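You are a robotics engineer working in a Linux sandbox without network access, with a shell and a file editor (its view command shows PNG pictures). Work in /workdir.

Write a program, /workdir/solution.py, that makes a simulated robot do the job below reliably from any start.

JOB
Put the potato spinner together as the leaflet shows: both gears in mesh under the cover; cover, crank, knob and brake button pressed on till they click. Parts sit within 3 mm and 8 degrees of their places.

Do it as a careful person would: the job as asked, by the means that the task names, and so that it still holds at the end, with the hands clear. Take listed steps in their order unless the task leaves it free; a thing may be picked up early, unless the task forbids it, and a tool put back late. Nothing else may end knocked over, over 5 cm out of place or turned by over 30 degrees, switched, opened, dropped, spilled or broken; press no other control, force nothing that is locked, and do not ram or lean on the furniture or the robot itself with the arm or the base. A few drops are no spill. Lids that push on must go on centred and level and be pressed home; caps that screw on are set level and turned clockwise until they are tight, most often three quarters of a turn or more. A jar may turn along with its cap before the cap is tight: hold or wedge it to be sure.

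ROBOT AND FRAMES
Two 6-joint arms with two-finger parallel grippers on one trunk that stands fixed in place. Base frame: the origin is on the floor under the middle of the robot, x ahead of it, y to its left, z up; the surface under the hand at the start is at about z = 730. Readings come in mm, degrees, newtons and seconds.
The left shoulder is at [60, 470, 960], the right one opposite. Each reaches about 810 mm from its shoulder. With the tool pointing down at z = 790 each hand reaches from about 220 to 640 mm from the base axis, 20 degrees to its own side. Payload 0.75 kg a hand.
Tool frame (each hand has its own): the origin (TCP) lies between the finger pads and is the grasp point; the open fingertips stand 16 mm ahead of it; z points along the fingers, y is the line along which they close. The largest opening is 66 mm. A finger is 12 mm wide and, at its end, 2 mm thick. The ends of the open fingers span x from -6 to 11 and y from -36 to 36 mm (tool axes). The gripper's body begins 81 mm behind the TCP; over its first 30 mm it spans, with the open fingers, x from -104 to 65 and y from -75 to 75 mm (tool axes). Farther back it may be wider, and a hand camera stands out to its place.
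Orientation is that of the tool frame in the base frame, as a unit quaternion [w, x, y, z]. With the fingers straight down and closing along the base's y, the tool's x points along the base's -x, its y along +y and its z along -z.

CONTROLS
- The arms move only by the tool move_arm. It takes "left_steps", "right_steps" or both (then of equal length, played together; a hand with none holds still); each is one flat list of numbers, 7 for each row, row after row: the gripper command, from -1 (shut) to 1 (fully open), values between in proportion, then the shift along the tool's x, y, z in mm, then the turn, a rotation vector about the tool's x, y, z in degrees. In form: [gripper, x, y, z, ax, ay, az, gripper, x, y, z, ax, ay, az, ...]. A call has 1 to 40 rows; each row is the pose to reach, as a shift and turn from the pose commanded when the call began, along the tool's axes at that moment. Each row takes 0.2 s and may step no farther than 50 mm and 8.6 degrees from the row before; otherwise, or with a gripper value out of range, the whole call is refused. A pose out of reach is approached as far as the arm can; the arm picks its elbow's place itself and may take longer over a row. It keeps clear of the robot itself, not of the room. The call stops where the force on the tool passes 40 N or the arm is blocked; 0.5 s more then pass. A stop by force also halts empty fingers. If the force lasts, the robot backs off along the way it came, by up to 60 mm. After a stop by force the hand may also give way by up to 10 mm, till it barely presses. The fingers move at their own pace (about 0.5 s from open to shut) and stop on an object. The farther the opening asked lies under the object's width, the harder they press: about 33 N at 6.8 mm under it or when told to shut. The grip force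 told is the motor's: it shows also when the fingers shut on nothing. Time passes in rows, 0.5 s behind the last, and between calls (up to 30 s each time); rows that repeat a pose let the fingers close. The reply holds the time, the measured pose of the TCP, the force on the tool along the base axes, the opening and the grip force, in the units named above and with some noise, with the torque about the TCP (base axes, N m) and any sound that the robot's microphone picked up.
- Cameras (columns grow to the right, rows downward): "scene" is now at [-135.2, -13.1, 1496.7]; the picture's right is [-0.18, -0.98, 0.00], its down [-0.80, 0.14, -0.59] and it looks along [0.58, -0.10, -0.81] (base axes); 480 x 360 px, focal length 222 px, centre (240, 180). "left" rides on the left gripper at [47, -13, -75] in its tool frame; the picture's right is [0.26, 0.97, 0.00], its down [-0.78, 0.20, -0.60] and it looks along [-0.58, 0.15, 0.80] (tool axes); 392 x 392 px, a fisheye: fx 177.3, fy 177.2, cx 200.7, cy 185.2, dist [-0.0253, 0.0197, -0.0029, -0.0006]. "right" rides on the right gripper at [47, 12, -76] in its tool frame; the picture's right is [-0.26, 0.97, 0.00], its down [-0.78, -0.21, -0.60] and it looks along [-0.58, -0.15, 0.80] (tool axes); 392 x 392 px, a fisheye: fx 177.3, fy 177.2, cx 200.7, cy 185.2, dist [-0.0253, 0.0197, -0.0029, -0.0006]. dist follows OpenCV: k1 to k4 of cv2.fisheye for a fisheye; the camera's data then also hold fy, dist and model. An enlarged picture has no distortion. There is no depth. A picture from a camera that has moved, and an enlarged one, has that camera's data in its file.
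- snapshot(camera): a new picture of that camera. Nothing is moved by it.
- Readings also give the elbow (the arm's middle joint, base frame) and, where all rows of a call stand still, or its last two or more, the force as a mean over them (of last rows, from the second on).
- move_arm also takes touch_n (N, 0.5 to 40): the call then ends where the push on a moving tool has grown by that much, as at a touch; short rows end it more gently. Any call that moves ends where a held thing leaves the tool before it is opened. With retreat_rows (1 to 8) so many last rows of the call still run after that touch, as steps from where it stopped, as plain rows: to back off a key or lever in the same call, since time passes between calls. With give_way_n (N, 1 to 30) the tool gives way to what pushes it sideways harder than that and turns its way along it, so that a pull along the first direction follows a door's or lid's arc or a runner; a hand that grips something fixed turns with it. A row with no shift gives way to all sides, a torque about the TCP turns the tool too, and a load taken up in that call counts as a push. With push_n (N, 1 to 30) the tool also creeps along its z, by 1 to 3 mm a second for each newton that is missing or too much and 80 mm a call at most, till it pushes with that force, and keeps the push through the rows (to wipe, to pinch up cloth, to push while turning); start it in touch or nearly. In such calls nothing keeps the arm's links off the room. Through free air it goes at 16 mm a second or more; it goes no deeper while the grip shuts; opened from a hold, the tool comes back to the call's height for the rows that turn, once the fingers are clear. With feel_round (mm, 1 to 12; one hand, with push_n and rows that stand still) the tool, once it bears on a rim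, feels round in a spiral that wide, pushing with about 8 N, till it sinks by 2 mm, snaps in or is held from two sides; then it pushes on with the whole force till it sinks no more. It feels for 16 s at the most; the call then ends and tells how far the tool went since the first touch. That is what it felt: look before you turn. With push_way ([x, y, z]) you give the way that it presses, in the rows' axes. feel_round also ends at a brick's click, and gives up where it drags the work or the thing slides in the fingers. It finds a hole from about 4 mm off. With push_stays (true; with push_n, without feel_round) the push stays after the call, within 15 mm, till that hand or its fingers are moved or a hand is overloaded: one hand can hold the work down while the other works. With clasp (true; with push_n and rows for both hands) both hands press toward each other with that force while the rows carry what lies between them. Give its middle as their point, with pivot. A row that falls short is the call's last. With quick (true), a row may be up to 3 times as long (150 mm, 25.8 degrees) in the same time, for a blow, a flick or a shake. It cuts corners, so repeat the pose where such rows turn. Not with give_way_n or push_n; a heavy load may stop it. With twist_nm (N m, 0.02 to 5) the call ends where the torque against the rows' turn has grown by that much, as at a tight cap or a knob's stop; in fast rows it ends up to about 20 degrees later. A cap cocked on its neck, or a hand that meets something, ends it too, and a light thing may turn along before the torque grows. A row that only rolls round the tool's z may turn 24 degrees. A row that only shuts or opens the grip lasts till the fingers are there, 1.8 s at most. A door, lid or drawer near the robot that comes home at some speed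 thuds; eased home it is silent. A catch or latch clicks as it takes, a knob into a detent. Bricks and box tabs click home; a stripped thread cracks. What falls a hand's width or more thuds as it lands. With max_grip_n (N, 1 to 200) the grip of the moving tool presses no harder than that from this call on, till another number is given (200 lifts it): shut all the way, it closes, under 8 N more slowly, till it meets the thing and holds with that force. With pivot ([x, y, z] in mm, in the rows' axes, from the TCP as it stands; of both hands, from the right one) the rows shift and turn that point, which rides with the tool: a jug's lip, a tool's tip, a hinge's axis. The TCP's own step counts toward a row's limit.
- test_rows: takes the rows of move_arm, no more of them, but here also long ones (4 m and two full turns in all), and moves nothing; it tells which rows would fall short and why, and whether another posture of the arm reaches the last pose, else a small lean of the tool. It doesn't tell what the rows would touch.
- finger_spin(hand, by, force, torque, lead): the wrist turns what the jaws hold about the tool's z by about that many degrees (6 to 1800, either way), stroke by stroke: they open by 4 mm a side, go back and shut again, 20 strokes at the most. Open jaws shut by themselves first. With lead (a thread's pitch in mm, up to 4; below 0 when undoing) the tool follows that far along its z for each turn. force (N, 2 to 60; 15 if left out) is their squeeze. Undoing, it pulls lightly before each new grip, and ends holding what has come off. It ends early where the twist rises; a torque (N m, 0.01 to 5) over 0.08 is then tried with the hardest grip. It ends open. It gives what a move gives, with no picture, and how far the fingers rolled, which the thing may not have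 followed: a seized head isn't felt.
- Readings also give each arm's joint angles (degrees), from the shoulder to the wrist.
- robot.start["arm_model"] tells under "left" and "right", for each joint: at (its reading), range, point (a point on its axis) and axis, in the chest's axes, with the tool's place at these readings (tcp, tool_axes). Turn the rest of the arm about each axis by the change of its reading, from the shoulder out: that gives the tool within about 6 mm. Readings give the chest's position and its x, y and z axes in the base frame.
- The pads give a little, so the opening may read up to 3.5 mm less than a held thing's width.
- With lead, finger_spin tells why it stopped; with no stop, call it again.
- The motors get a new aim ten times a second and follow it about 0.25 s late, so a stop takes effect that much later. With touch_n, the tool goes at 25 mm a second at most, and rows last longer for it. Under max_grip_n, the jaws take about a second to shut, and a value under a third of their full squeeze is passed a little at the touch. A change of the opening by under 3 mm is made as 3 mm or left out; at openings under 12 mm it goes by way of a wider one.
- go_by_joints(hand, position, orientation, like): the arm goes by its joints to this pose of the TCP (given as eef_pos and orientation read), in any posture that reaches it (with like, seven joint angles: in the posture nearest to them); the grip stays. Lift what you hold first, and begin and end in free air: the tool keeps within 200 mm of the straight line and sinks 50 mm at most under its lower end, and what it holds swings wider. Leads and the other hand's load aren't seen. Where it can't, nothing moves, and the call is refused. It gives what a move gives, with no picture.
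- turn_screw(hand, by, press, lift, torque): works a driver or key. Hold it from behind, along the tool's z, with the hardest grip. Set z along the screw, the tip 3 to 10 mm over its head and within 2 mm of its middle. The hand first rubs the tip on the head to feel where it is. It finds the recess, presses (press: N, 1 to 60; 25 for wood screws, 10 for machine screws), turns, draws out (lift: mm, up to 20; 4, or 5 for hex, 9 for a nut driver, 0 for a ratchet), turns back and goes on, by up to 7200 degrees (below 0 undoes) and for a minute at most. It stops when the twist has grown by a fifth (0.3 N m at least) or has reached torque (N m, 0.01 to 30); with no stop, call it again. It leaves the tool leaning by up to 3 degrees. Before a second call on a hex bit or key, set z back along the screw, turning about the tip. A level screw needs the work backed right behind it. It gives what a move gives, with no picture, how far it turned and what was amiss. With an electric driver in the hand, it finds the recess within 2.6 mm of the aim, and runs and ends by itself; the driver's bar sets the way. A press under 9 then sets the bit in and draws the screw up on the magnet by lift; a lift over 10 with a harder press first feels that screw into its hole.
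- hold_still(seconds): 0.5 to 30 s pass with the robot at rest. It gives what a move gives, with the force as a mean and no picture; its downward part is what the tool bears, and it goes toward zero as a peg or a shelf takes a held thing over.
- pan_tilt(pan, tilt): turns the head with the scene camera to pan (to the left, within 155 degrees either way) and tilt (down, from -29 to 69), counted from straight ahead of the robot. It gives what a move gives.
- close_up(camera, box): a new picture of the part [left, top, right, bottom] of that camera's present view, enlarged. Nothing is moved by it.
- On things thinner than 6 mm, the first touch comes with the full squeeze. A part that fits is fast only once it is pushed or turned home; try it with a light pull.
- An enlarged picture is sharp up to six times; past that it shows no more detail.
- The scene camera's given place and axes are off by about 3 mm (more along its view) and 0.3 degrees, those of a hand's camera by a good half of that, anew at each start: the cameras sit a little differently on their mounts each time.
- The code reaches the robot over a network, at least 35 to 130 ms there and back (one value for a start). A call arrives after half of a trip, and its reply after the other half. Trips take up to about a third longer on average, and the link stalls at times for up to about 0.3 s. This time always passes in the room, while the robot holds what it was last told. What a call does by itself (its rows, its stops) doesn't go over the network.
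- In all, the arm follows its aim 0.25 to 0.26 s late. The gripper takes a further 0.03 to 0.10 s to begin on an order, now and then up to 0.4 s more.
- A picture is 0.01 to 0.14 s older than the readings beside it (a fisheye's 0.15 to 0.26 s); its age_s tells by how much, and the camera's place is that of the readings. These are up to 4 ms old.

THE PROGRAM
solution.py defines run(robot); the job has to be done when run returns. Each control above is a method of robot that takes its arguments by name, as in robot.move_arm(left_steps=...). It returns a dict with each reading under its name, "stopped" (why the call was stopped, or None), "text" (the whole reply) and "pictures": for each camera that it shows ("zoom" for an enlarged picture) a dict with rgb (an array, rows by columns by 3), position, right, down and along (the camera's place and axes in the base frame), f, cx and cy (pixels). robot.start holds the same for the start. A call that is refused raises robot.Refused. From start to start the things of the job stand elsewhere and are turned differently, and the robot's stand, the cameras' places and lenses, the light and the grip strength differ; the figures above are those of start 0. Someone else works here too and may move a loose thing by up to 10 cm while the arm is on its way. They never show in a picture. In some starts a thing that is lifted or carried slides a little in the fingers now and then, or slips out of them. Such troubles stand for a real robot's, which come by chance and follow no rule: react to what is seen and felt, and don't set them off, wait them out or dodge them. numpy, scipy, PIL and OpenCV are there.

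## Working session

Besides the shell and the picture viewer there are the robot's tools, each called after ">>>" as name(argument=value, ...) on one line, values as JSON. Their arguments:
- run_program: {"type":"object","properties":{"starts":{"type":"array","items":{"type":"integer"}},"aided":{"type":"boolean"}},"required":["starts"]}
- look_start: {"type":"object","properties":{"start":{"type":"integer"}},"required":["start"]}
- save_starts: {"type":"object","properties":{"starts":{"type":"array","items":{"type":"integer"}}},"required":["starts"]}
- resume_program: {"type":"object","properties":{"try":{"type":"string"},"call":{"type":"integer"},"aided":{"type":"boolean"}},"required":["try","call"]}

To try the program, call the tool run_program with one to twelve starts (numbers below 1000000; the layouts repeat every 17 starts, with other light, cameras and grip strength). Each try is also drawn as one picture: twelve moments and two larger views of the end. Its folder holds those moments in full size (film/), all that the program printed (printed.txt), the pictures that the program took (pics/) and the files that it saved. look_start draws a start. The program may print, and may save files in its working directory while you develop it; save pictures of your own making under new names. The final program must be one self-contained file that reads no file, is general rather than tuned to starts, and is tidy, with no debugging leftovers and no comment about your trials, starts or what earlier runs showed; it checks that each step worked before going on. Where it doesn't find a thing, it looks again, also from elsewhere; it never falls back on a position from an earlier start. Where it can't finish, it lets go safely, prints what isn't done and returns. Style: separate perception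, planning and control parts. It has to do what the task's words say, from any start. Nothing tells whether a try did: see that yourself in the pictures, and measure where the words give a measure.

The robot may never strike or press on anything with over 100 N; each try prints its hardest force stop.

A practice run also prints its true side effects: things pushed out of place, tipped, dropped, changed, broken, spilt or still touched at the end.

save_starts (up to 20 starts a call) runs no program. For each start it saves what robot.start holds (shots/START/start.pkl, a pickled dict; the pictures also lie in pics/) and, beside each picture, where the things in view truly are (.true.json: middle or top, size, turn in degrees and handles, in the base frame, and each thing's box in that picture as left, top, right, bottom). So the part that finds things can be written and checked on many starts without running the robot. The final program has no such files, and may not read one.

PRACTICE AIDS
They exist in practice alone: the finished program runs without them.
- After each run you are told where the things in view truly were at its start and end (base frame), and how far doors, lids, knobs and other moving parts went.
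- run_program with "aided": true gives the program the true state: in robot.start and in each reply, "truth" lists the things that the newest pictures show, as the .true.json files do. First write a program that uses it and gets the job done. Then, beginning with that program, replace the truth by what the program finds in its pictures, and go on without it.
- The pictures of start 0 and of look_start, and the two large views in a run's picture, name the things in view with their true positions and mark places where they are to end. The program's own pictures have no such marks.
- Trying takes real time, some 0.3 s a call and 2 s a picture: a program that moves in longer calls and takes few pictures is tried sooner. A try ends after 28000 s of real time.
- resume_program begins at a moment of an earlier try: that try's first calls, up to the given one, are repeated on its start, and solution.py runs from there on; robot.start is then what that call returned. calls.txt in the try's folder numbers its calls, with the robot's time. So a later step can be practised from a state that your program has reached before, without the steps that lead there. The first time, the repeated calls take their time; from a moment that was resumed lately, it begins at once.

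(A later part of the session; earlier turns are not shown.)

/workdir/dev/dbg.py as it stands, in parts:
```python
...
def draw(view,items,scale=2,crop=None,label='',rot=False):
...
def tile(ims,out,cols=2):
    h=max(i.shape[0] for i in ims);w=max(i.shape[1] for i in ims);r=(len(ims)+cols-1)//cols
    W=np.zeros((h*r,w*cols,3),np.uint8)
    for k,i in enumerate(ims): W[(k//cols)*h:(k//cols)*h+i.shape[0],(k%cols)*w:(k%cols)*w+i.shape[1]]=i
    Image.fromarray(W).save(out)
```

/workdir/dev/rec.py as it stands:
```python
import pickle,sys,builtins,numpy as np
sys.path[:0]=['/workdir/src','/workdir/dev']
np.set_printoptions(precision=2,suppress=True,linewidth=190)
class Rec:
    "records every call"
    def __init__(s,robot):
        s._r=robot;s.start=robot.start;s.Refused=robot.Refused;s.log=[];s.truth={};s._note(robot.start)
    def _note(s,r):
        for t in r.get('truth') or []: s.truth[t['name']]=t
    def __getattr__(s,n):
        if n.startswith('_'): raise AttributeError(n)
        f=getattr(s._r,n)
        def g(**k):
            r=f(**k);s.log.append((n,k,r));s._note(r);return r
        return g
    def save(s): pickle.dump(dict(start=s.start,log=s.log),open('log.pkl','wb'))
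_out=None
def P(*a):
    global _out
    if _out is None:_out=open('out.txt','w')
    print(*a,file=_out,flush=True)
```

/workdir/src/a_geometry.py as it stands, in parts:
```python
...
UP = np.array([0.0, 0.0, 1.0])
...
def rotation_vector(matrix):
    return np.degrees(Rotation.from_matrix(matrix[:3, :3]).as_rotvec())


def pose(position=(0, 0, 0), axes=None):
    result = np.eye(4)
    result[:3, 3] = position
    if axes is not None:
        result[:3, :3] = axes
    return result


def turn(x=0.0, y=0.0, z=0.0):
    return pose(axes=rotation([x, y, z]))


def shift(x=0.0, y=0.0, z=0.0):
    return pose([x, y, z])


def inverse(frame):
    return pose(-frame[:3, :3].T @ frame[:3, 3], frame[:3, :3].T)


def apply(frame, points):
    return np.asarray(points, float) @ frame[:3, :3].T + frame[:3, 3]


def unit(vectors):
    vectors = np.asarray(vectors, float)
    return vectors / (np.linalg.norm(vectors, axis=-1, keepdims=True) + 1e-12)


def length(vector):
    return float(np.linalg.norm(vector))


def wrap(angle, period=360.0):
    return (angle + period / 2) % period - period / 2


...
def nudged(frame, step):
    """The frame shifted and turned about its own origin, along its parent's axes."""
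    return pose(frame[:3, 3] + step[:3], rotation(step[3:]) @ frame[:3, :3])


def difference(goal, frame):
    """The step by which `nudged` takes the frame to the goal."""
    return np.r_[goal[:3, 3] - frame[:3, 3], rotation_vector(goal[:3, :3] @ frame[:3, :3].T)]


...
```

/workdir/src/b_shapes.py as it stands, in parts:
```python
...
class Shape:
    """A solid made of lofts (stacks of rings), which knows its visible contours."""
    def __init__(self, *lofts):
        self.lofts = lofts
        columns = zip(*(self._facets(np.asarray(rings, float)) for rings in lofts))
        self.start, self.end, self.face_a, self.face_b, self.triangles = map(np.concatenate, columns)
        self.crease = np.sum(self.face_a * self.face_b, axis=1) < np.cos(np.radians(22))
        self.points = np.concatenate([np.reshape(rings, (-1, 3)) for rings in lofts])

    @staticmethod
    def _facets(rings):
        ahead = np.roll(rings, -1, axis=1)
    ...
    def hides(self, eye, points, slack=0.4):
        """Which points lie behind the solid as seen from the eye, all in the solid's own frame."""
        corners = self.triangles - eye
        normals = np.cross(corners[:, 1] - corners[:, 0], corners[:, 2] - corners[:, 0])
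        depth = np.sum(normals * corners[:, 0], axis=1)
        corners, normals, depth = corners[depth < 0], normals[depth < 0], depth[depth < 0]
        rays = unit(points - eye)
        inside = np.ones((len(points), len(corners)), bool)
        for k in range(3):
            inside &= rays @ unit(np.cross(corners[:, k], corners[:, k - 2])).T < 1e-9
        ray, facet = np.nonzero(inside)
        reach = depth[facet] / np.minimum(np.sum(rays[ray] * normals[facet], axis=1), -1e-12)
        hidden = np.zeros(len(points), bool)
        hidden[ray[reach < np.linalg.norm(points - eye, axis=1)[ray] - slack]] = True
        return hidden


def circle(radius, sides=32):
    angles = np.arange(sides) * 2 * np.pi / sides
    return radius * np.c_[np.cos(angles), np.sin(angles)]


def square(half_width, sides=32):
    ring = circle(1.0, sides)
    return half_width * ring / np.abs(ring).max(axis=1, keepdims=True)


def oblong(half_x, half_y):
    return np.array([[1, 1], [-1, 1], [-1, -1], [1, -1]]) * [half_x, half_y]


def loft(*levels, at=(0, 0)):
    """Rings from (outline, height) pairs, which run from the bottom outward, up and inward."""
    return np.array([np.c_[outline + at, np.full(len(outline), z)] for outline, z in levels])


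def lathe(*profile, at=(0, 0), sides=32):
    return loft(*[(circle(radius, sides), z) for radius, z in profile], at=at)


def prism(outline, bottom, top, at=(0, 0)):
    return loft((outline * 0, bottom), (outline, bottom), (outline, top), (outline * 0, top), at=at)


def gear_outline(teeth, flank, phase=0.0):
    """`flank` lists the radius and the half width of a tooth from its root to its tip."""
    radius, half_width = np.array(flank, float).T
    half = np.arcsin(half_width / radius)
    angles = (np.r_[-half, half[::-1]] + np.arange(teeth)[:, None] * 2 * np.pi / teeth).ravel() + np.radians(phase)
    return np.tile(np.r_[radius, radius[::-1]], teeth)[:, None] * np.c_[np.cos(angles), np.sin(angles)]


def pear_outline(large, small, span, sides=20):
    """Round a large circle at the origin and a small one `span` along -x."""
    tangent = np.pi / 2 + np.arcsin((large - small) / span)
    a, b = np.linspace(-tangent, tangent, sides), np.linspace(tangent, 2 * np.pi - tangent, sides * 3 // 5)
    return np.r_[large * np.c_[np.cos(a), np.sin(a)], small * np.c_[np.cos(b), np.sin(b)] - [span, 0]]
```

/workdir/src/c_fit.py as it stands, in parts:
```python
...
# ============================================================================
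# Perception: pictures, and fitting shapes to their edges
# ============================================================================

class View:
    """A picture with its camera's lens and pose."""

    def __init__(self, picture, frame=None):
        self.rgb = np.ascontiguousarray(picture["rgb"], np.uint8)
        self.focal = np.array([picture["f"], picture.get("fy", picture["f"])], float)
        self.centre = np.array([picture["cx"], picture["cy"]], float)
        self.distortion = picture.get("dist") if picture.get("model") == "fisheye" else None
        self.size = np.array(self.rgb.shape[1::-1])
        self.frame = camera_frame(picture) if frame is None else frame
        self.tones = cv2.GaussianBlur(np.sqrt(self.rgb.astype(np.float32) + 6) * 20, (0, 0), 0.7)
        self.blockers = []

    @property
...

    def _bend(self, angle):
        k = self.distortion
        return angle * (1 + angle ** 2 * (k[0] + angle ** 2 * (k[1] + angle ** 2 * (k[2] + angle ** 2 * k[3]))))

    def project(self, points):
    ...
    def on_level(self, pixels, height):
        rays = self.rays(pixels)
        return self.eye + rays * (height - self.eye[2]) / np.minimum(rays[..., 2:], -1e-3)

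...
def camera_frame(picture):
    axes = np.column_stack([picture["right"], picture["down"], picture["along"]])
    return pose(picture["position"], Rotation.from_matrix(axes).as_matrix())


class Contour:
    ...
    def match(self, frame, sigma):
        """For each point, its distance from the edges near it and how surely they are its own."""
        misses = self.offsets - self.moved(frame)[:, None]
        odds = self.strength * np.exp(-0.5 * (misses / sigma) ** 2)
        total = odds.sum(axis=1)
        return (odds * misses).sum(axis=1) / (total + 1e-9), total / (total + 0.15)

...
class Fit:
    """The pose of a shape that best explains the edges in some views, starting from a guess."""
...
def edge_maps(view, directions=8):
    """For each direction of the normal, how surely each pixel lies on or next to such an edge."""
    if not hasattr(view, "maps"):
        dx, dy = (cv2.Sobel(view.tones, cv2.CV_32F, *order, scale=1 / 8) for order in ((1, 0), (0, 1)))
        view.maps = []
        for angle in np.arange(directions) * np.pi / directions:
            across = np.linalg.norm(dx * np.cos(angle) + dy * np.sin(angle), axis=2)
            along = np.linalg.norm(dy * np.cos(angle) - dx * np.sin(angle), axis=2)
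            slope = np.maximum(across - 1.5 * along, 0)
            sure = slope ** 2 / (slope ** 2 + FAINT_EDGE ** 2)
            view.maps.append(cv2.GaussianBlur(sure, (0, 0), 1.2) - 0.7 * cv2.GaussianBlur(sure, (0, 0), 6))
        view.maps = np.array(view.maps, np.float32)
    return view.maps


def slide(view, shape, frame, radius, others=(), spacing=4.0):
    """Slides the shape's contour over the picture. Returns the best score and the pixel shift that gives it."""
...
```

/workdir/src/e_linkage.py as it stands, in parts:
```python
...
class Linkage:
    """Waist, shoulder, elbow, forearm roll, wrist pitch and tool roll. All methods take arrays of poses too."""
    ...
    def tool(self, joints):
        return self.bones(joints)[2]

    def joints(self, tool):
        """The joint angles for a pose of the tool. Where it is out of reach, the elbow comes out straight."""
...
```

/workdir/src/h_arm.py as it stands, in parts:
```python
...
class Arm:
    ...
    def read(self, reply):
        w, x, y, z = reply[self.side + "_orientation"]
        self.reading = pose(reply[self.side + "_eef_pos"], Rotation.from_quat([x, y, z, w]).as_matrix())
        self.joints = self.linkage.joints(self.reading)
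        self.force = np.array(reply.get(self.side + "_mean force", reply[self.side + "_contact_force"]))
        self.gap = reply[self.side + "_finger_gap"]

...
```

View /workdir/pics/a.png

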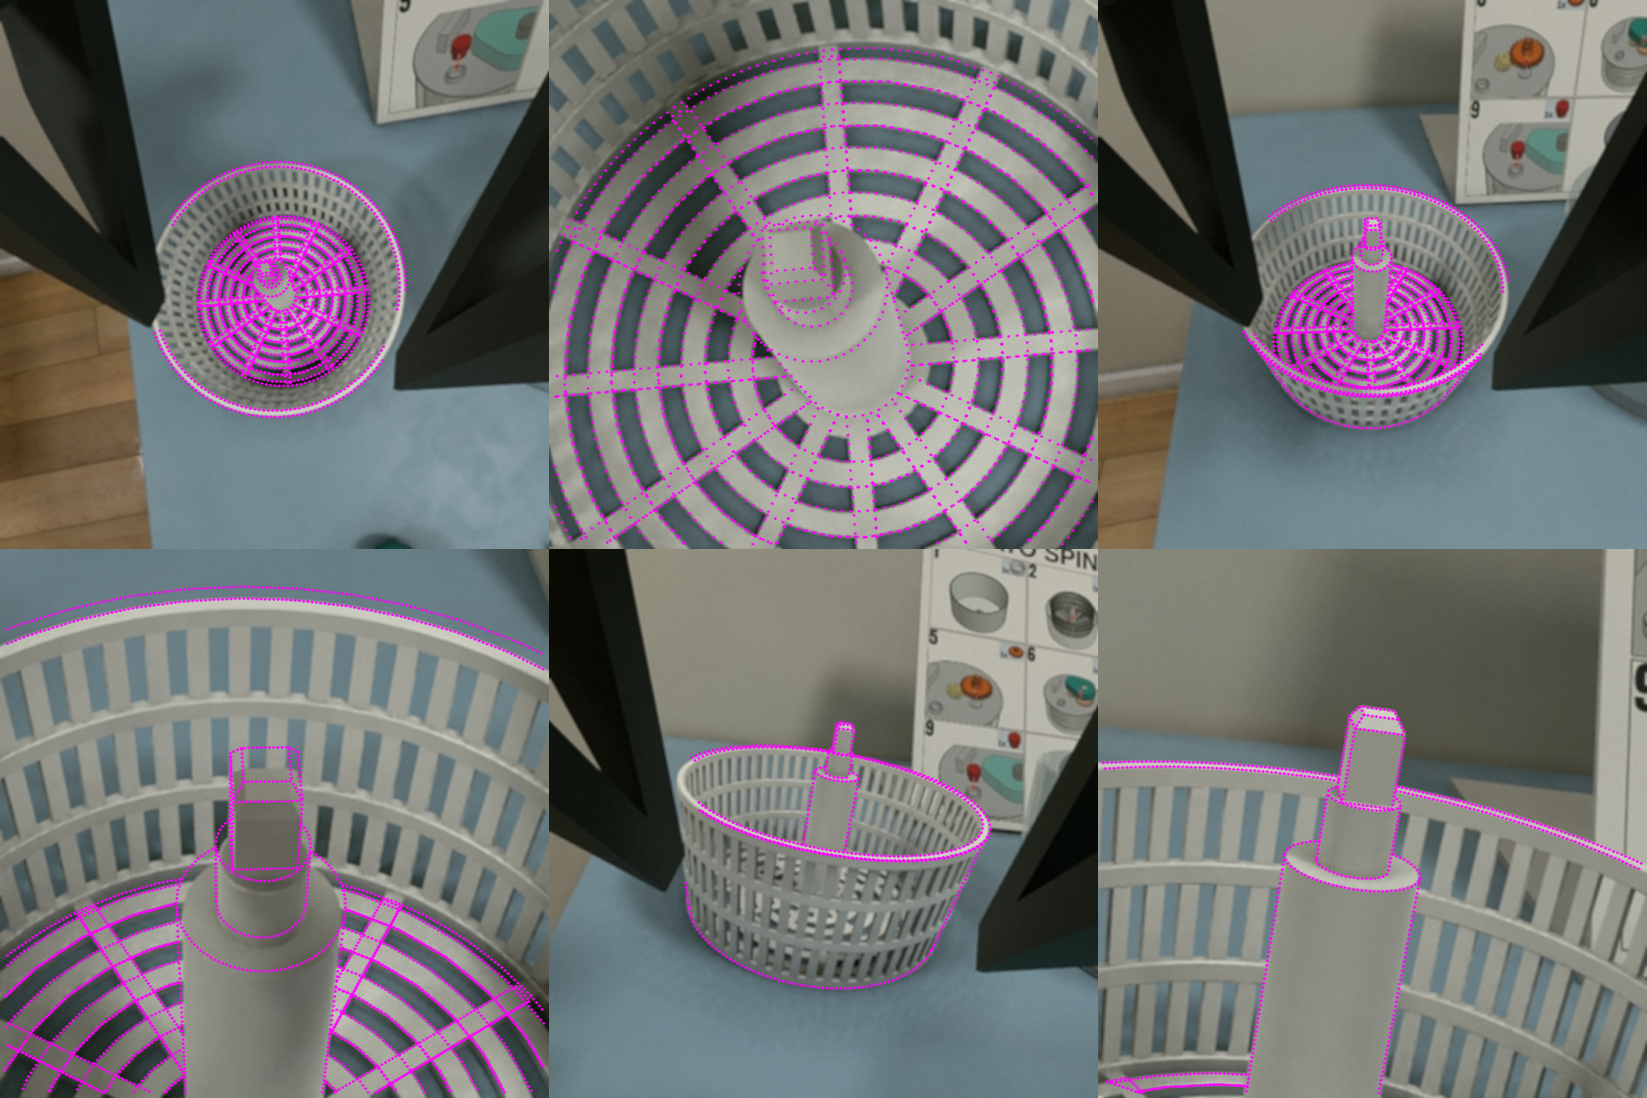

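```bash
cd /workdir; python - <<'EOF'
import re
s=open('src/b_shapes.py').read()
s=s.replace('''        self.points = np.concatenate([np.reshape(rings, (-1, 3)) for rings in lofts])
''','''        self.points = np.concatenate([np.reshape(rings, (-1, 3)) for rings in lofts])
        self.middle = (self.points.min(axis=0) + self.points.max(axis=0)) / 2
        self.radius = np.linalg.norm(self.points - self.middle, axis=1).max()
''')
s=s.replace('''        corners = self.triangles - eye
        normals = np.cross(corners[:, 1] - corners[:, 0], corners[:, 2] - corners[:, 0])
        depth = np.sum(normals * corners[:, 0], axis=1)
        corners, normals, depth = corners[depth < 0], normals[depth < 0], depth[depth < 0]
        rays = unit(points - eye)
''','''        rays, hidden = unit(points - eye), np.zeros(len(points), bool)
        if not np.any(np.linalg.norm(np.cross(rays, self.middle - eye), axis=1) < self.radius):
            return hidden
        corners = self.triangles - eye
        normals = np.cross(corners[:, 1] - corners[:, 0], corners[:, 2] - corners[:, 0])
        depth = np.sum(normals * corners[:, 0], axis=1)
        corners, normals, depth = corners[depth < 0], normals[depth < 0], depth[depth < 0]
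''')
s=s.replace('''        hidden = np.zeros(len(points), bool)
        hidden[ray''','''        hidden[ray''')
s=s.replace('''def circle(radius''','''    def skin(self, spacing):
        """Points about so far apart all over the surface."""
        a, b, c = np.moveaxis(self.triangles, 1, 0)
        areas = np.cumsum(np.linalg.norm(np.cross(b - a, c - a), axis=1) / 2)
        index = np.searchsorted(areas, np.arange(0, areas[-1], spacing ** 2 / 4))
        u, v = np.random.default_rng(0).random((2, len(index), 1))
        u, v = np.where(u + v > 1, 1 - u, u), np.where(u + v > 1, 1 - v, v)
        points = np.r_[self.points, a[index] + u * (b - a)[index] + v * (c - a)[index]]
        return points[np.unique(np.round(points / spacing), axis=0, return_index=True)[1]]


def circle(radius''').replace("return hidden\n\n\n    def skin","return hidden\n\n    def skin")
open('src/b_shapes.py','w').write(s)
EOF
cat > src/d_parts.py <<'EOF'
from b_shapes import *
# ============================================================================
# The kit: its parts, how they can be held and where each one belongs
# ============================================================================

TABLE = 730.0
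WIDEST = 66.0
DOWN = turn(y=180)
FINGERTIP = np.array([1.5, 0.0, 16.0])
TILTS = np.arange(-40, 41, 10.0)


def finger_shape(gap, margin=0.0):
    """Both fingers in the tool's frame."""
    def ring(half_width, thickness, x, setback, z, side):
        return oblong(half_width + margin, thickness / 2 + margin) + [x, side * (gap / 2 + setback + thickness / 2)], z
    tip = FINGERTIP[2] + margin
    return Shape(*[loft(ring(24, 22, 0, 4, -75, side), ring(28, 22, 0, 4, -48, side), ring(6, 1.5, FINGERTIP[0], 0, tip, side),
                        ring(-margin, -2 * margin, FINGERTIP[0], 0, tip, side)) for side in (1, -1)])


def hold(point, azimuth, tilt):
    """The tool's pose with the fingertips round a point, whose height is that of their lowest corner."""
    rise = 5 * abs(np.cos(np.radians(tilt))) + 6 * abs(np.sin(np.radians(tilt)))
    return shift(*point) @ shift(z=rise) @ turn(z=azimuth) @ turn(y=-tilt) @ DOWN @ shift(*(5 * UP - FINGERTIP))


class Part:
    """`period` is the turn after which it fits again (0: any turn). `rest` is its pose when it lies on the table."""

    def __init__(self, name, shape, period, grip, width, azimuths, tilts=TILTS, colour=None, rest=np.eye(4), hull=None):
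        self.name, self.shape, self.period, self.width, self.colour, self.rest = name, shape, period, width, colour, rest
        self.hull = hull or shape
        self.skin = self.hull.skin(max(4.0, self.hull.radius / 10))
        self.twins = np.array([turn(z=angle) for angle in np.arange(0, 360, period or 15)])
        self.holds = np.array([hold(grip, azimuth, tilt) for azimuth in azimuths for tilt in tilts])

    def twin(self, frame, like):
        """Of the poses in which the part fits as it does in `frame`, the one turned most like another."""
        relative = frame[:3, :3].T @ like[:3, :3]
        angle = np.degrees(np.arctan2(relative[1, 0] - relative[0, 1], relative[0, 0] + relative[1, 1]))
        return frame @ turn(z=angle - wrap(angle, self.period) if self.period else angle)


def square_post(half_width, bottom, top, chamfer):
    side = oblong(1, 1)
    return loft((side * half_width, bottom), (side * half_width, top - 2), (side * (half_width - chamfer), top), (side * 0, top))


def pin(radius, bottom, top, at):
    return lathe((radius, bottom), (radius, top - 1.2), (radius - 1.1, top), (0, top), at=at, sides=24)


GEAR_SPAN, CRANK_SPAN, SOCKET = 45.7, 46.0, (-11.9, -61.7)
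BOWL_RIM = (92.0, 94.0)

SPINDLE = Shape(lathe((11.5, 2.3), (11.5, 77.6), (6.1, 77.6), (6.1, 89.5), (0, 89.5)), square_post(4.1, 89.5, 104, 1.25))
BASKET_WALL = lathe((68.4, 0), (70.4, 0), (80, 70), (76.5, 70), (68.4, 0), sides=48)
BASKET_FLOOR = [*(lathe((r + 2.5, 2.3), (r - 2.5, 2.3)) for r in 23.2 + 9.9 * np.arange(5)),
                *(apply(turn(z=angle), loft((oblong(66, 2.1), 2.3), (oblong(0, 0), 2.3))) for angle in range(0, 180, 30))]
BOWL_FLOOR = [lathe((76.2, 1.5), (64.4, 1.5), sides=64), lathe((15.3, 3), (15.3, 9), (4, 9), (4, 16), (1.3, 19.2), (0, 19.2))]
COVER_OUTLINE = pear_outline(38.5, 23.7, 45.6)
LARGE_TEETH = gear_outline(24, [(27.1, 1.9), (30, 1.65), (32, 0.63)], 7.5)
SMALL_TEETH = gear_outline(12, [(12.05, 1.81), (15, 1.59), (17, 0.6)])

BOWL = Part("bowl", Shape(*BOWL_FLOOR, lathe(BOWL_RIM, (90, 94), sides=64)), 0, (0, 90.5, 72), 3, (0, 180),
            hull=Shape(*BOWL_FLOOR, lathe((80, 0), (82, 0), BOWL_RIM, (90, 94), (80, 0), sides=48)))
BASKET = Part("basket", Shape(BASKET_WALL, *SPINDLE.lofts, *BASKET_FLOOR), 90, (0, 0, 60), 23, range(0, 90, 15), colour="white",
              hull=Shape(BASKET_WALL, *SPINDLE.lofts, lathe((0, 0), (69, 0), (69, 2.3), (0, 2.3))))
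LID = Part("lid", Shape(
    lathe((6.5, -2.1), (95, -2.1), (95, 0), (11.5, 0), (11.5, 3), (6.5, 3), (6.5, -2.1), sides=64),
    lathe((86, -13), (88, -13), (88, -2.1), sides=64),
    lathe((11.7, 0), (11.7, 3.4), (0, 3.4), at=(GEAR_SPAN, 0)), pin(3.9, 3.4, 22, (GEAR_SPAN, 0)),
    lathe((12.7, 0), (12.7, 9.55), (9.4, 9.55), (9.4, 0.1), (0, 0.1), at=SOCKET), prism(oblong(4.9, 24.4), 0, 25, at=(-55.6, 0))),
    360, (-55.6, 0, 4), 10, (90, 270), colour="white", rest=shift(z=13))
SMALL_GEAR = Part("small gear", Shape(
    prism(SMALL_TEETH, 0, 9.7), loft((circle(9.93), 9.7), (circle(9.93), 16), (square(4.29), 16), (square(4.29), 9.7))),
    90, (0, 0, 2.5), 33, (15, 45, 75), colour="yellow")
LARGE_GEAR = Part("large gear", Shape(prism(LARGE_TEETH, 0, 9.8), lathe((9.9, 9.8), (9.9, 21), (0, 21)), square_post(6, 21, 34, 1.4)),
                  90, (0, 0, 12.5), 20, range(0, 90, 15), colour="orange")
COVER = Part("cover", Shape(loft((COVER_OUTLINE, 0), (COVER_OUTLINE, 24), (unit(COVER_OUTLINE) * 10.8, 24), (unit(COVER_OUTLINE) * 10.8, 22))),
             360, (-46, 0, 10), 54, (0, 180), colour="teal")
CRANK = Part("crank", Shape(
    lathe((0, 0), (13, 0), (13, 15), (0, 15)), prism(oblong(CRANK_SPAN / 2, 7.6), 0, 11.19, at=(CRANK_SPAN / 2, 0)),
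    lathe((0, 0), (8.9, 0), (8.9, 11.2), (0, 11.2), at=(CRANK_SPAN, 0)), pin(3.8, 11.2, 28, (CRANK_SPAN, 0))),
    360, (0, 0, 3), 26, (0, 180), colour="black")
KNOB = Part("knob", Shape(lathe((4.5, 12), (4.5, 1.05), (5.6, 0), (10.96, 0), (10.96, 17.5), (13.5, 24), (13.5, 30), (9.86, 34), (0, 34))),
            0, (0, 0, 19.5), 27, (0,), tilts=np.arange(-100, 101, 10.0), colour="teal", rest=shift(z=12.9) @ turn(y=-84) @ shift(z=-17))
BUTTON = Part("brake button", Shape(lathe((0, 0), (9, 0), (9, 11), (12, 11), (12, 22), (9, 24), (0, 24))),
              0, (0, 0, 11), 24, (0,), colour="red")
PARTS = [BOWL, BASKET, LID, SMALL_GEAR, LARGE_GEAR, COVER, CRANK, KNOB, BUTTON]


class Step:
    """A part goes onto its base at `seat`. It engages `entry` mm above that."""

    def __init__(self, part, base, seat, entry, clicks=False):
        self.part, self.base, self.seat, self.entry, self.clicks = part, base, seat, entry, clicks


LEAFLET = [Step(BASKET, BOWL, shift(z=9), 10), Step(LID, BASKET, shift(z=87.1), 19), Step(SMALL_GEAR, BASKET, shift(z=90), 14),
           Step(LARGE_GEAR, LID, shift(GEAR_SPAN, 0, 3.4), 18.6), Step(COVER, LID, shift(GEAR_SPAN, 0, 0), 15.5, clicks=True),
           Step(CRANK, LARGE_GEAR, shift(z=21), 13, clicks=True), Step(KNOB, CRANK, shift(CRANK_SPAN, 0, 11.2), 16.8, clicks=True),
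           Step(BUTTON, LID, shift(*SOCKET, 0), 9.55, clicks=True)]
EOF
cat > src/f_space.py <<'EOF'
from d_parts import *
from e_linkage import *
# ============================================================================
# Planning: free space, postures and paths
# ============================================================================

PLATFORM = (205.0, 790.0)
GRIPPER = Shape(prism(oblong(32, 75), -100, -72, at=(-3, 0)), prism(oblong(14, 30), -95, -70, at=(52, 0)),
                prism(oblong(38, 28), -140, -90, at=(-72, 0)), prism(oblong(36, 40), -215, -100)).skin(15.0)


class Relief:
    """A map of how high the things on the table stand."""

    CELL, CORNER, SIZE = 2.0, np.array([0.0, -760.0]), (460, 760)

    def __init__(self, places, cleared):
        heights = np.full(self.SIZE, TABLE, np.float32)
        triangles = np.concatenate([np.zeros((0, 3, 3)), *(apply(frame, part.hull.triangles) for part, frame in places.items())])
        tops = triangles[:, :, 2].max(axis=1)
        for index in np.argsort(tops):
            cv2.fillConvexPoly(heights, self.cells(triangles[index])[:, ::-1], float(tops[index]))
        heights[:int(PLATFORM[0] / self.CELL)] = PLATFORM[1]
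        self.bare, self.near, self.wide = heights, self.grown(heights, 5), self.grown(heights, 14)
        self.cleared = np.zeros(self.SIZE, np.uint8)
        cv2.fillConvexPoly(self.cleared, cv2.convexHull(self.cells(cleared))[:, 0, ::-1], 1)
        outside = cv2.distanceTransform(1 - self.cleared, cv2.DIST_L2, 3) * self.CELL
        behind = np.cumsum(self.cleared, axis=0) >= np.maximum(self.cleared.sum(axis=0), 1)
        unknown = TABLE + np.clip(outside * np.where(behind, 3, 1.5), 0, np.where(behind, 280, 70))
        self.doubtful = np.maximum(self.grown(heights, 26), unknown)

    def cells(self, points):
        cells = np.round((np.asarray(points)[..., :2] - self.CORNER) / self.CELL).astype(np.int32)
        return np.clip(cells, 0, np.array(self.SIZE, np.int32) - 1)

    def grown(self, heights, margin):
        size = 2 * int(margin / self.CELL) + 1
        return cv2.dilate(heights, cv2.getStructuringElement(cv2.MORPH_ELLIPSE, (size, size)))

    def clearance(self, heights, tools, points):
        """For each pose of the tool, how far the lowest of the points that ride with it is above a map."""
        moved = points @ np.swapaxes(tools[..., :3, :3], -1, -2) + tools[..., None, :3, 3]
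        cells = self.cells(moved)
        return (moved[..., 2] - heights[cells[..., 0], cells[..., 1]]).min(axis=-1)


def strain(linkage, tools):
    """How awkward poses are for an arm; infinite where it cannot take them."""
    waist, shoulder, elbow, forearm, pitch, roll = np.moveaxis(linkage.joints(tools), -1, 0)
    cost = 0.0
    for angle, least, easy, high, most in ((shoulder, -70, -40, 55, 66), (elbow, 36, 60, 150, 170), (pitch, 20, 40, 105, 120),
                                           (forearm, -150, -80, 80, 150), (roll, -166, -140, 140, 166), (waist, -120, -100, 100, 120)):
        excess = np.maximum(0, np.maximum((easy - angle) / (easy - least), (angle - high) / (most - high)))
        cost = cost + np.where(excess > 1, np.inf, 2 * excess ** 2)
    return cost


def raised(tools, height):
    return shift(z=height) @ tools


def trouble(linkage, relief, tools, opening, lift):
    """How hard it is to come down by `lift` to each of these poses with the fingers so far open."""
    cost = np.maximum(strain(linkage, tools), strain(linkage, raised(tools, lift)))
    cost += (np.degrees(np.arccos(np.clip(-tools[..., 2, 2], -1, 1))) / 28) ** 2
    cost[np.abs(tools[..., 2, 1]) > 0.15] = np.inf
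    open_to = np.isfinite(cost)
    tools, fingers = tools[open_to], finger_shape(opening).skin(7.0)
    upper = np.r_[GRIPPER, fingers[fingers[:, 2] < -25]]
    blocked = (relief.clearance(relief.near, tools, fingers) < -1) | (relief.clearance(relief.wide, tools, GRIPPER) < 8)
    doubt = np.clip(15 - relief.clearance(relief.doubtful, tools, upper), 0, 45) / 15
    cost[open_to] += np.where(blocked, np.inf, doubt)
    return cost


def within_reach(linkage, tool):
    """The pose, drawn in toward the shoulder as far as is needed to keep the elbow bent."""
    x, y, z = tool[:3, 3] - linkage.hand * tool[:3, 2] - linkage.shoulder
    share = min(1.0, np.sqrt(max(0.0, (0.97 * (linkage.upper + linkage.fore)) ** 2 - z * z)) / np.hypot(x, y))
    return shift(x * (share - 1), y * (share - 1)) @ tool


def route(linkage, relief, start, goal, riders):
    """Joint angles that lead from one pose up, over the things and down to another."""
    def climb(tool, height):
        steps = np.linspace(0, max(0.0, height - tool[2, 3]), 5)[1:]
        return [linkage.joints(tool)] + [linkage.joints(within_reach(linkage, raised(tool, step))) for step in steps if step > 0]

    for height in min(start[2, 3], goal[2, 3]) + np.arange(0, 330, 20):
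        up, down = climb(start, height), climb(goal, height)[::-1]
        tools = linkage.tool(np.linspace(up[-1], down[0], 24))
        if relief.clearance(relief.doubtful, tools, riders).min() > 22 or height > 1030:
            break
    return up[1:] + down
EOF
```

```text
(no output)
```

```bash
cd /workdir; sed -i 's/shift(z=12.9)/shift(z=12.7)/' src/d_parts.py; python - <<'EOF'
s=open('/workdir/src/c_fit.py').read()
s=s.replace('''    def _bend(self''','''    def scale_at(self, point):
        """Pixels for each mm."""
        return self.focal[0] / length(point - self.eye)

    def shrunk(self, factor):
        small = copy.copy(self)
        small.size = np.round(self.size * factor).astype(int)
        small.focal, small.centre = self.focal * small.size / self.size, self.centre * small.size / self.size
        small.rgb = cv2.resize(self.rgb, tuple(small.size), interpolation=cv2.INTER_AREA)
        small.tones, small.maps = tones_of(small.rgb), None
        return small

    def _bend(self''')
s=s.replace('''        self.tones = cv2.GaussianBlur(np.sqrt(self.rgb.astype(np.float32) + 6) * 20, (0, 0), 0.7)
        self.blockers = []
''','''        self.tones, self.maps, self.blockers = tones_of(self.rgb), None, []
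''')
s=s.replace('''class View:''','''def tones_of(rgb):
    return cv2.GaussianBlur(np.sqrt(rgb.astype(np.float32) + 6) * 20, (0, 0), 0.7)


class View:''')
s=s.replace('if not hasattr(view, "maps"):','if view.maps is None:').replace("from b_shapes import *","from b_shapes import *\nimport copy")
open('/workdir/src/c_fit.py','w').write(s)
EOF
cat > src/g_sight.py <<'EOF'
from c_fit import *
from d_parts import *
from scipy.optimize import least_squares
import hooks as dev  # dev
# ============================================================================
# Perception: cameras, and finding the parts in their pictures
# ============================================================================

HUES = {"red": (357, 14), "orange": (26, 13), "yellow": (48, 12), "teal": (170, 20)}


def coloured(view, colour):
    """The pixels that may show a part of this colour."""
    hue, saturation, value = np.moveaxis(cv2.cvtColor(cv2.GaussianBlur(view.rgb, (0, 0), 0.8).astype(np.float32) / 255,
                                                      cv2.COLOR_RGB2HSV), -1, 0)
    light = np.percentile(value, 75)
    if colour == "black":
        return value < 0.62 * light
    if colour == "white":
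        return (saturation < 0.25) & (value > 0.4 * light)
    centre, spread = HUES[colour]
    return (np.abs(wrap(hue - centre)) < spread) & (saturation > 0.4) & (value > 0.15 * light)


def slid(view, shape, frame, pixels, level):
    """The pose moved by so many pixels, on its level or else at its distance."""
    middle = apply(frame, shape.middle)
    target = view.project(middle) + pixels
    moved = view.on_level(target, middle[2]) if level else view.eye + view.rays(target) * length(middle - view.eye)
    return shift(*(moved - middle)) @ frame


def search(view, shape, guesses, radius, prior, others=(), level=True, tries=4):
    """The best fit of a shape within `radius` mm of some guessed poses."""
    scale = view.scale_at(apply(guesses[0], shape.middle))
    factor = min(1.0, (26 + shape.radius / 3) / (shape.radius * scale))
    coarse = view.shrunk(factor)
    ranked = sorted(((*slide(coarse, shape, guess, radius * scale * factor + 1, others, 2.5), guess) for guess in guesses),
                    key=lambda entry: -entry[0])
    fits = []
    for _, pixels, guess in ranked[:tries]:
        guess = slid(coarse, shape, guess, pixels, level)
        rough = Fit([coarse], shape, guess, prior, others, reach=4).frame
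        fits.append(Fit([view], shape, rough, prior, others, reach=max(4.0, 1.5 / factor), expected=guess))
    return max(fits, key=lambda fit: fit.score)


class Camera:
    def __init__(self, robot, name):
        self.robot, self.name = robot, name
        self.lens = View(robot.start["pictures"][name])

    def view(self, picture):
        return View(picture)

    def aimed(self):
        return self.lens

    def snapshot(self):
        self.lens = self.view(self.robot.snapshot(camera=self.name)["pictures"][self.name])
        return self.lens

    def close_up(self, points, margin):
        """A picture of these points and of `margin` mm round them, as much enlarged as they allow."""
        lens = self.aimed()
        pixels, pad = lens.project(points), margin * lens.scale_at(np.mean(points, axis=0))
        low, high = pixels.min(axis=0) - pad, pixels.max(axis=0) + pad
        share = max(np.max((high - low) / lens.size), 1 / 6)
        if share > 0.62:
            return self.snapshot()
        half = lens.size * share / 2
        centre = np.clip((low + high) / 2, half, lens.size - half)
        box = [float(value) for value in (*(centre - half), *(centre + half))]
        return self.view(self.robot.close_up(camera=self.name, box=box)["pictures"]["zoom"])


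class HandCamera(Camera):
    """Also learns, from things that it sees standing on the table, how far its arm's joints and its own mount are off."""

    SPREAD = np.array([1.5, 1.0, 1.0, 2.5, 2.0, 2.0, 1.5, 1.5, 1.5, 0.2, 0.2, 0.2])
    UNEXPLAINED = np.diag(np.square([0.8, 0.8, 0.8, 0.25, 0.25, 0.25]))

    def __init__(self, robot, arm):
        super().__init__(robot, arm.side)
        self.arm, self.given = arm, inverse(arm.reading) @ self.lens.frame
        self.errors, self.anchors, self.sightings = np.zeros(12), [], []

    def mounted(self, errors):
        return nudged(self.given, errors[6:])

    @property
    def frame(self):
        return self.arm.tool @ self.mounted(self.errors)

    def view(self, picture):
        view = View(picture, self.frame @ inverse(self.arm.reading @ self.given) @ camera_frame(picture))
        view.blockers = [(finger_shape(self.arm.gap, 2.0), self.arm.tool)]
        return view

    def aimed(self):
        self.lens.frame = self.frame
        return self.lens

    def learn(self, fit, anchor, spread):
        """Takes in the fit of a thing that stands within `spread` mm of the pose `anchor`. Returns the world's correction."""
        known = [index for index, (other, _) in enumerate(self.anchors) if other is anchor]
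        if not known:
            self.anchors.append((anchor, spread))
        before = self.frame
        weight = np.linalg.cholesky(np.linalg.inv(np.linalg.inv(fit.information) + self.UNEXPLAINED)).T
        self.sightings.append((known[0] if known else len(self.anchors) - 1, self.arm.joints, inverse(before) @ fit.frame, weight))
        start = np.r_[self.errors, np.zeros(3 * len(self.anchors))]
        self.errors = least_squares(self._misfit, start, diff_step=1e-4, x_scale=1.0, max_nfev=12).x[:12]
        self.arm.offsets = self.errors[:6]
        return self.frame @ inverse(before)

    def _misfit(self, unknowns):
        errors, moves = unknowns[:12], unknowns[12:].reshape(-1, 3)
        index, joints, seen, weights = map(np.array, zip(*self.sightings))
        found = self.arm.linkage.tool(joints + errors[:6]) @ self.mounted(errors) @ seen
        anchors, spreads = map(np.array, zip(*self.anchors))
        expected = Rotation.from_rotvec(np.radians(moves[index, 2:] * UP)).as_matrix() @ anchors[index, :3, :3]
        turned = np.degrees(Rotation.from_matrix(found[:, :3, :3] @ np.swapaxes(expected, 1, 2)).as_rotvec())
        miss = np.einsum("nij,nj->ni", weights, np.c_[found[:, :3, 3] - anchors[index, :3, 3] - moves[index] * [1, 1, 0], turned])
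        miss /= (1 + np.sum(miss ** 2, axis=1, keepdims=True) / 60) ** 0.25
        return np.r_[miss.ravel(), errors / self.SPREAD, (moves[:, :2] / spreads[:, None]).ravel(), moves[:, 2] / 90]
EOF
cat > src/h_arm.py <<'EOF'
from e_linkage import *
from d_parts import *
import hooks as dev  # dev
# ============================================================================
# Control: one arm
# ============================================================================

WAIST_PLAY = 0.2


class Arm:
    """Moves one arm. Its joints read a little off (`offsets`) and stick, so that they trail their aim (`lag`)."""

    def __init__(self, robot, side):
        self.robot, self.side = robot, side
        self.linkage = Linkage(robot.start, side)
        self.offsets, self.lag, self.opening = np.zeros(6), np.zeros(6), WIDEST
        self.read(robot.start)

    def read(self, reply):
        w, x, y, z = reply[self.side + "_orientation"]
        self.reading = pose(reply[self.side + "_eef_pos"], Rotation.from_quat([x, y, z, w]).as_matrix())
        self.joints = self.linkage.joints(self.reading)
        self.force = np.array(reply.get(self.side + "_mean force", reply[self.side + "_contact_force"]))
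        self.gap = reply[self.side + "_finger_gap"]
        self.reply = reply

    @property
    def tool(self):
        return self.linkage.tool(self.joints + self.offsets)

    def way_to(self, tool):
        """The change of the joints that takes the tool to a pose."""
        return self.linkage.joints(tool) - self.offsets - self.joints

    def send(self, changes, rests=1, **options):
        """One call, whose rows change the joints' aim by so much. Tells whether it ran to its end."""
        before, aim = self.joints, self.joints + self.lag
        steps = inverse(self.linkage.tool(aim)) @ self.linkage.tool(aim + np.array([*changes, *[changes[-1]] * rests]))
        rows = [[2 * self.opening / WIDEST - 1, *step[:3, 3], *rotation_vector(step)] for step in steps]
        self.read(self.robot.move_arm(**{self.side + "_steps": [float(value) for value in np.ravel(rows)]}, **options))
        self.lag = np.zeros(6) if self.reply["stopped"] else self.lag + changes[-1] + before - self.joints
        dev.moved(self)  # dev
        return not self.reply["stopped"]

    def grip(self, opening):
        self.opening = float(np.clip(opening, 0, WIDEST))
        self.send([np.zeros(6)], rests=3)

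    def follow(self, path):
        """Moves smoothly through a list of true joint angles."""
        path = np.array([self.joints, *(np.array(path) - self.offsets)])
        dense = np.concatenate([np.linspace(a, b, 12, endpoint=False) for a, b in zip(path, path[1:])] + [path[-1:]])
        tools = self.linkage.tool(dense)
        steps = np.array([difference(b, a) for a, b in zip(tools, tools[1:])])
        effort = np.max([np.linalg.norm(steps[:, :3], axis=1) / 28, np.linalg.norm(steps[:, 3:], axis=1) / 5,
                         np.abs(np.diff(dense, axis=0)).max(axis=1) / 7], axis=0)
        spent = np.r_[0, np.cumsum(effort + 1e-9)]
        count = int(np.ceil(spent[-1])) + 1
        share = np.linspace(0, 1, count + 1)[1:]
        share -= 0.5 * np.sin(2 * np.pi * share) / (2 * np.pi)
        rows = np.column_stack([np.interp(share * spent[-1], spent, column) for column in dense.T])
        origin = path[0]
        for first in range(0, count, 20):
            chunk = rows[first:first + 20]
            if not self.send(chunk - origin, rests=int(first + 20 >= count)):
                return False
            origin = chunk[-1]
        self.lag = np.clip(self.lag, -1, 1)
        return True

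    def straight(self, tool):
        """Moves along a straight line."""
        start, step = self.tool, difference(tool, self.tool)
        return self.follow([self.linkage.joints(nudged(start, step * share)) for share in (0.25, 0.5, 0.75, 1)])

    def correct(self, tool, drop=0.0):
        """One small step: most of the way to a pose, and `drop` mm down."""
        way = self.way_to(tool)
        change = 0.7 * way + self.way_to(shift(z=-drop) @ tool) - way
        self.lag[0] = np.clip(self.lag[0], -WAIST_PLAY, WAIST_PLAY)
        if abs(way[0]) > 0.025:
            change[0] += np.sign(way[0]) * WAIST_PLAY - self.lag[0]
        count = int(np.ceil(max(np.abs(change).max() / 2, drop / 8, 1)))
        return self.send([change * (row + 1) / count for row in range(count)])

    def lower(self, tool, tolerance=0.6, resistance=12.0):
        """Comes down the vertical line to a pose. Tells whether it got there without meeting anything."""
        for _ in range(40):
            miss = difference(tool, self.tool)
            height, aside = -miss[2], length(miss[:2]) + length(miss[3:]) / 3
            if height < 0.8 and aside < 1.5 * tolerance:
                return True
            drop = min(height, max(2.0, height / 2.5)) if aside < tolerance + height / 5 else 0.0
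            if not self.correct(shift(z=max(height, 0)) @ tool, max(drop, 0)) or self.force[2] > resistance:
                return False
        return True

    def push(self, drop):
        """Lowers the aim, whatever the tool does."""
        aim = self.joints + self.lag
        return self.send([self.linkage.joints(shift(z=-drop) @ self.linkage.tool(aim)) - aim], rests=2)
EOF
cat > dev/hooks.py <<'EOF'
import sys,re,numpy as np,cv2
from rec import P
verbose=False;count=0;base=0
def moved(arm):
    r=arm.reply;extra=[l for l in r['text'].split('\n') if not re.match(r'(time_s|left[_ ]|right[_ ]|chest|head pan|truth)',l)]
    if verbose: P('   ',len(arm.robot.log)+base,arm.side[0],arm.tool[:3,3].round(1),'F',arm.force.round(0),'gap',arm.gap,'lag',arm.lag.round(1),*extra)
    elif extra: P('   ',len(arm.robot.log)+base,arm.side[0],*extra)
def note(*a): P(*a)
def show(label,view,*items):
    global count
    from dbg import draw,Image
    count+=1
    Image.fromarray(draw(view,list(items),1.3,label='%d %s'%(count,label),rot=bool(view.blockers))).save('v%03d.jpg'%count,quality=90)
    return 'v%d'%count
EOF
cat > dev/vs.py <<'EOF'
from dbg import *
import glob
d=sorted(glob.glob('/workdir/runs/%s*'%sys.argv[1]))[-1];ids=[]
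for a in sys.argv[2:]:
    ids+=list(range(int(a.split('-')[0]),int(a.split('-')[-1])+1))
ims=[np.array(Image.open(f)) for f in ['%s/v%03d.jpg'%(d,i) for i in ids] if glob.glob(f)]
if len(ims)>6: ims=[cv2.resize(i,None,fx=.75,fy=.75,interpolation=cv2.INTER_AREA) for i in ims]
tile(ims,'/workdir/pics/a.png',4 if len(ims)>6 else min(3,len(ims)))
EOF
```

```text
(no output)
```

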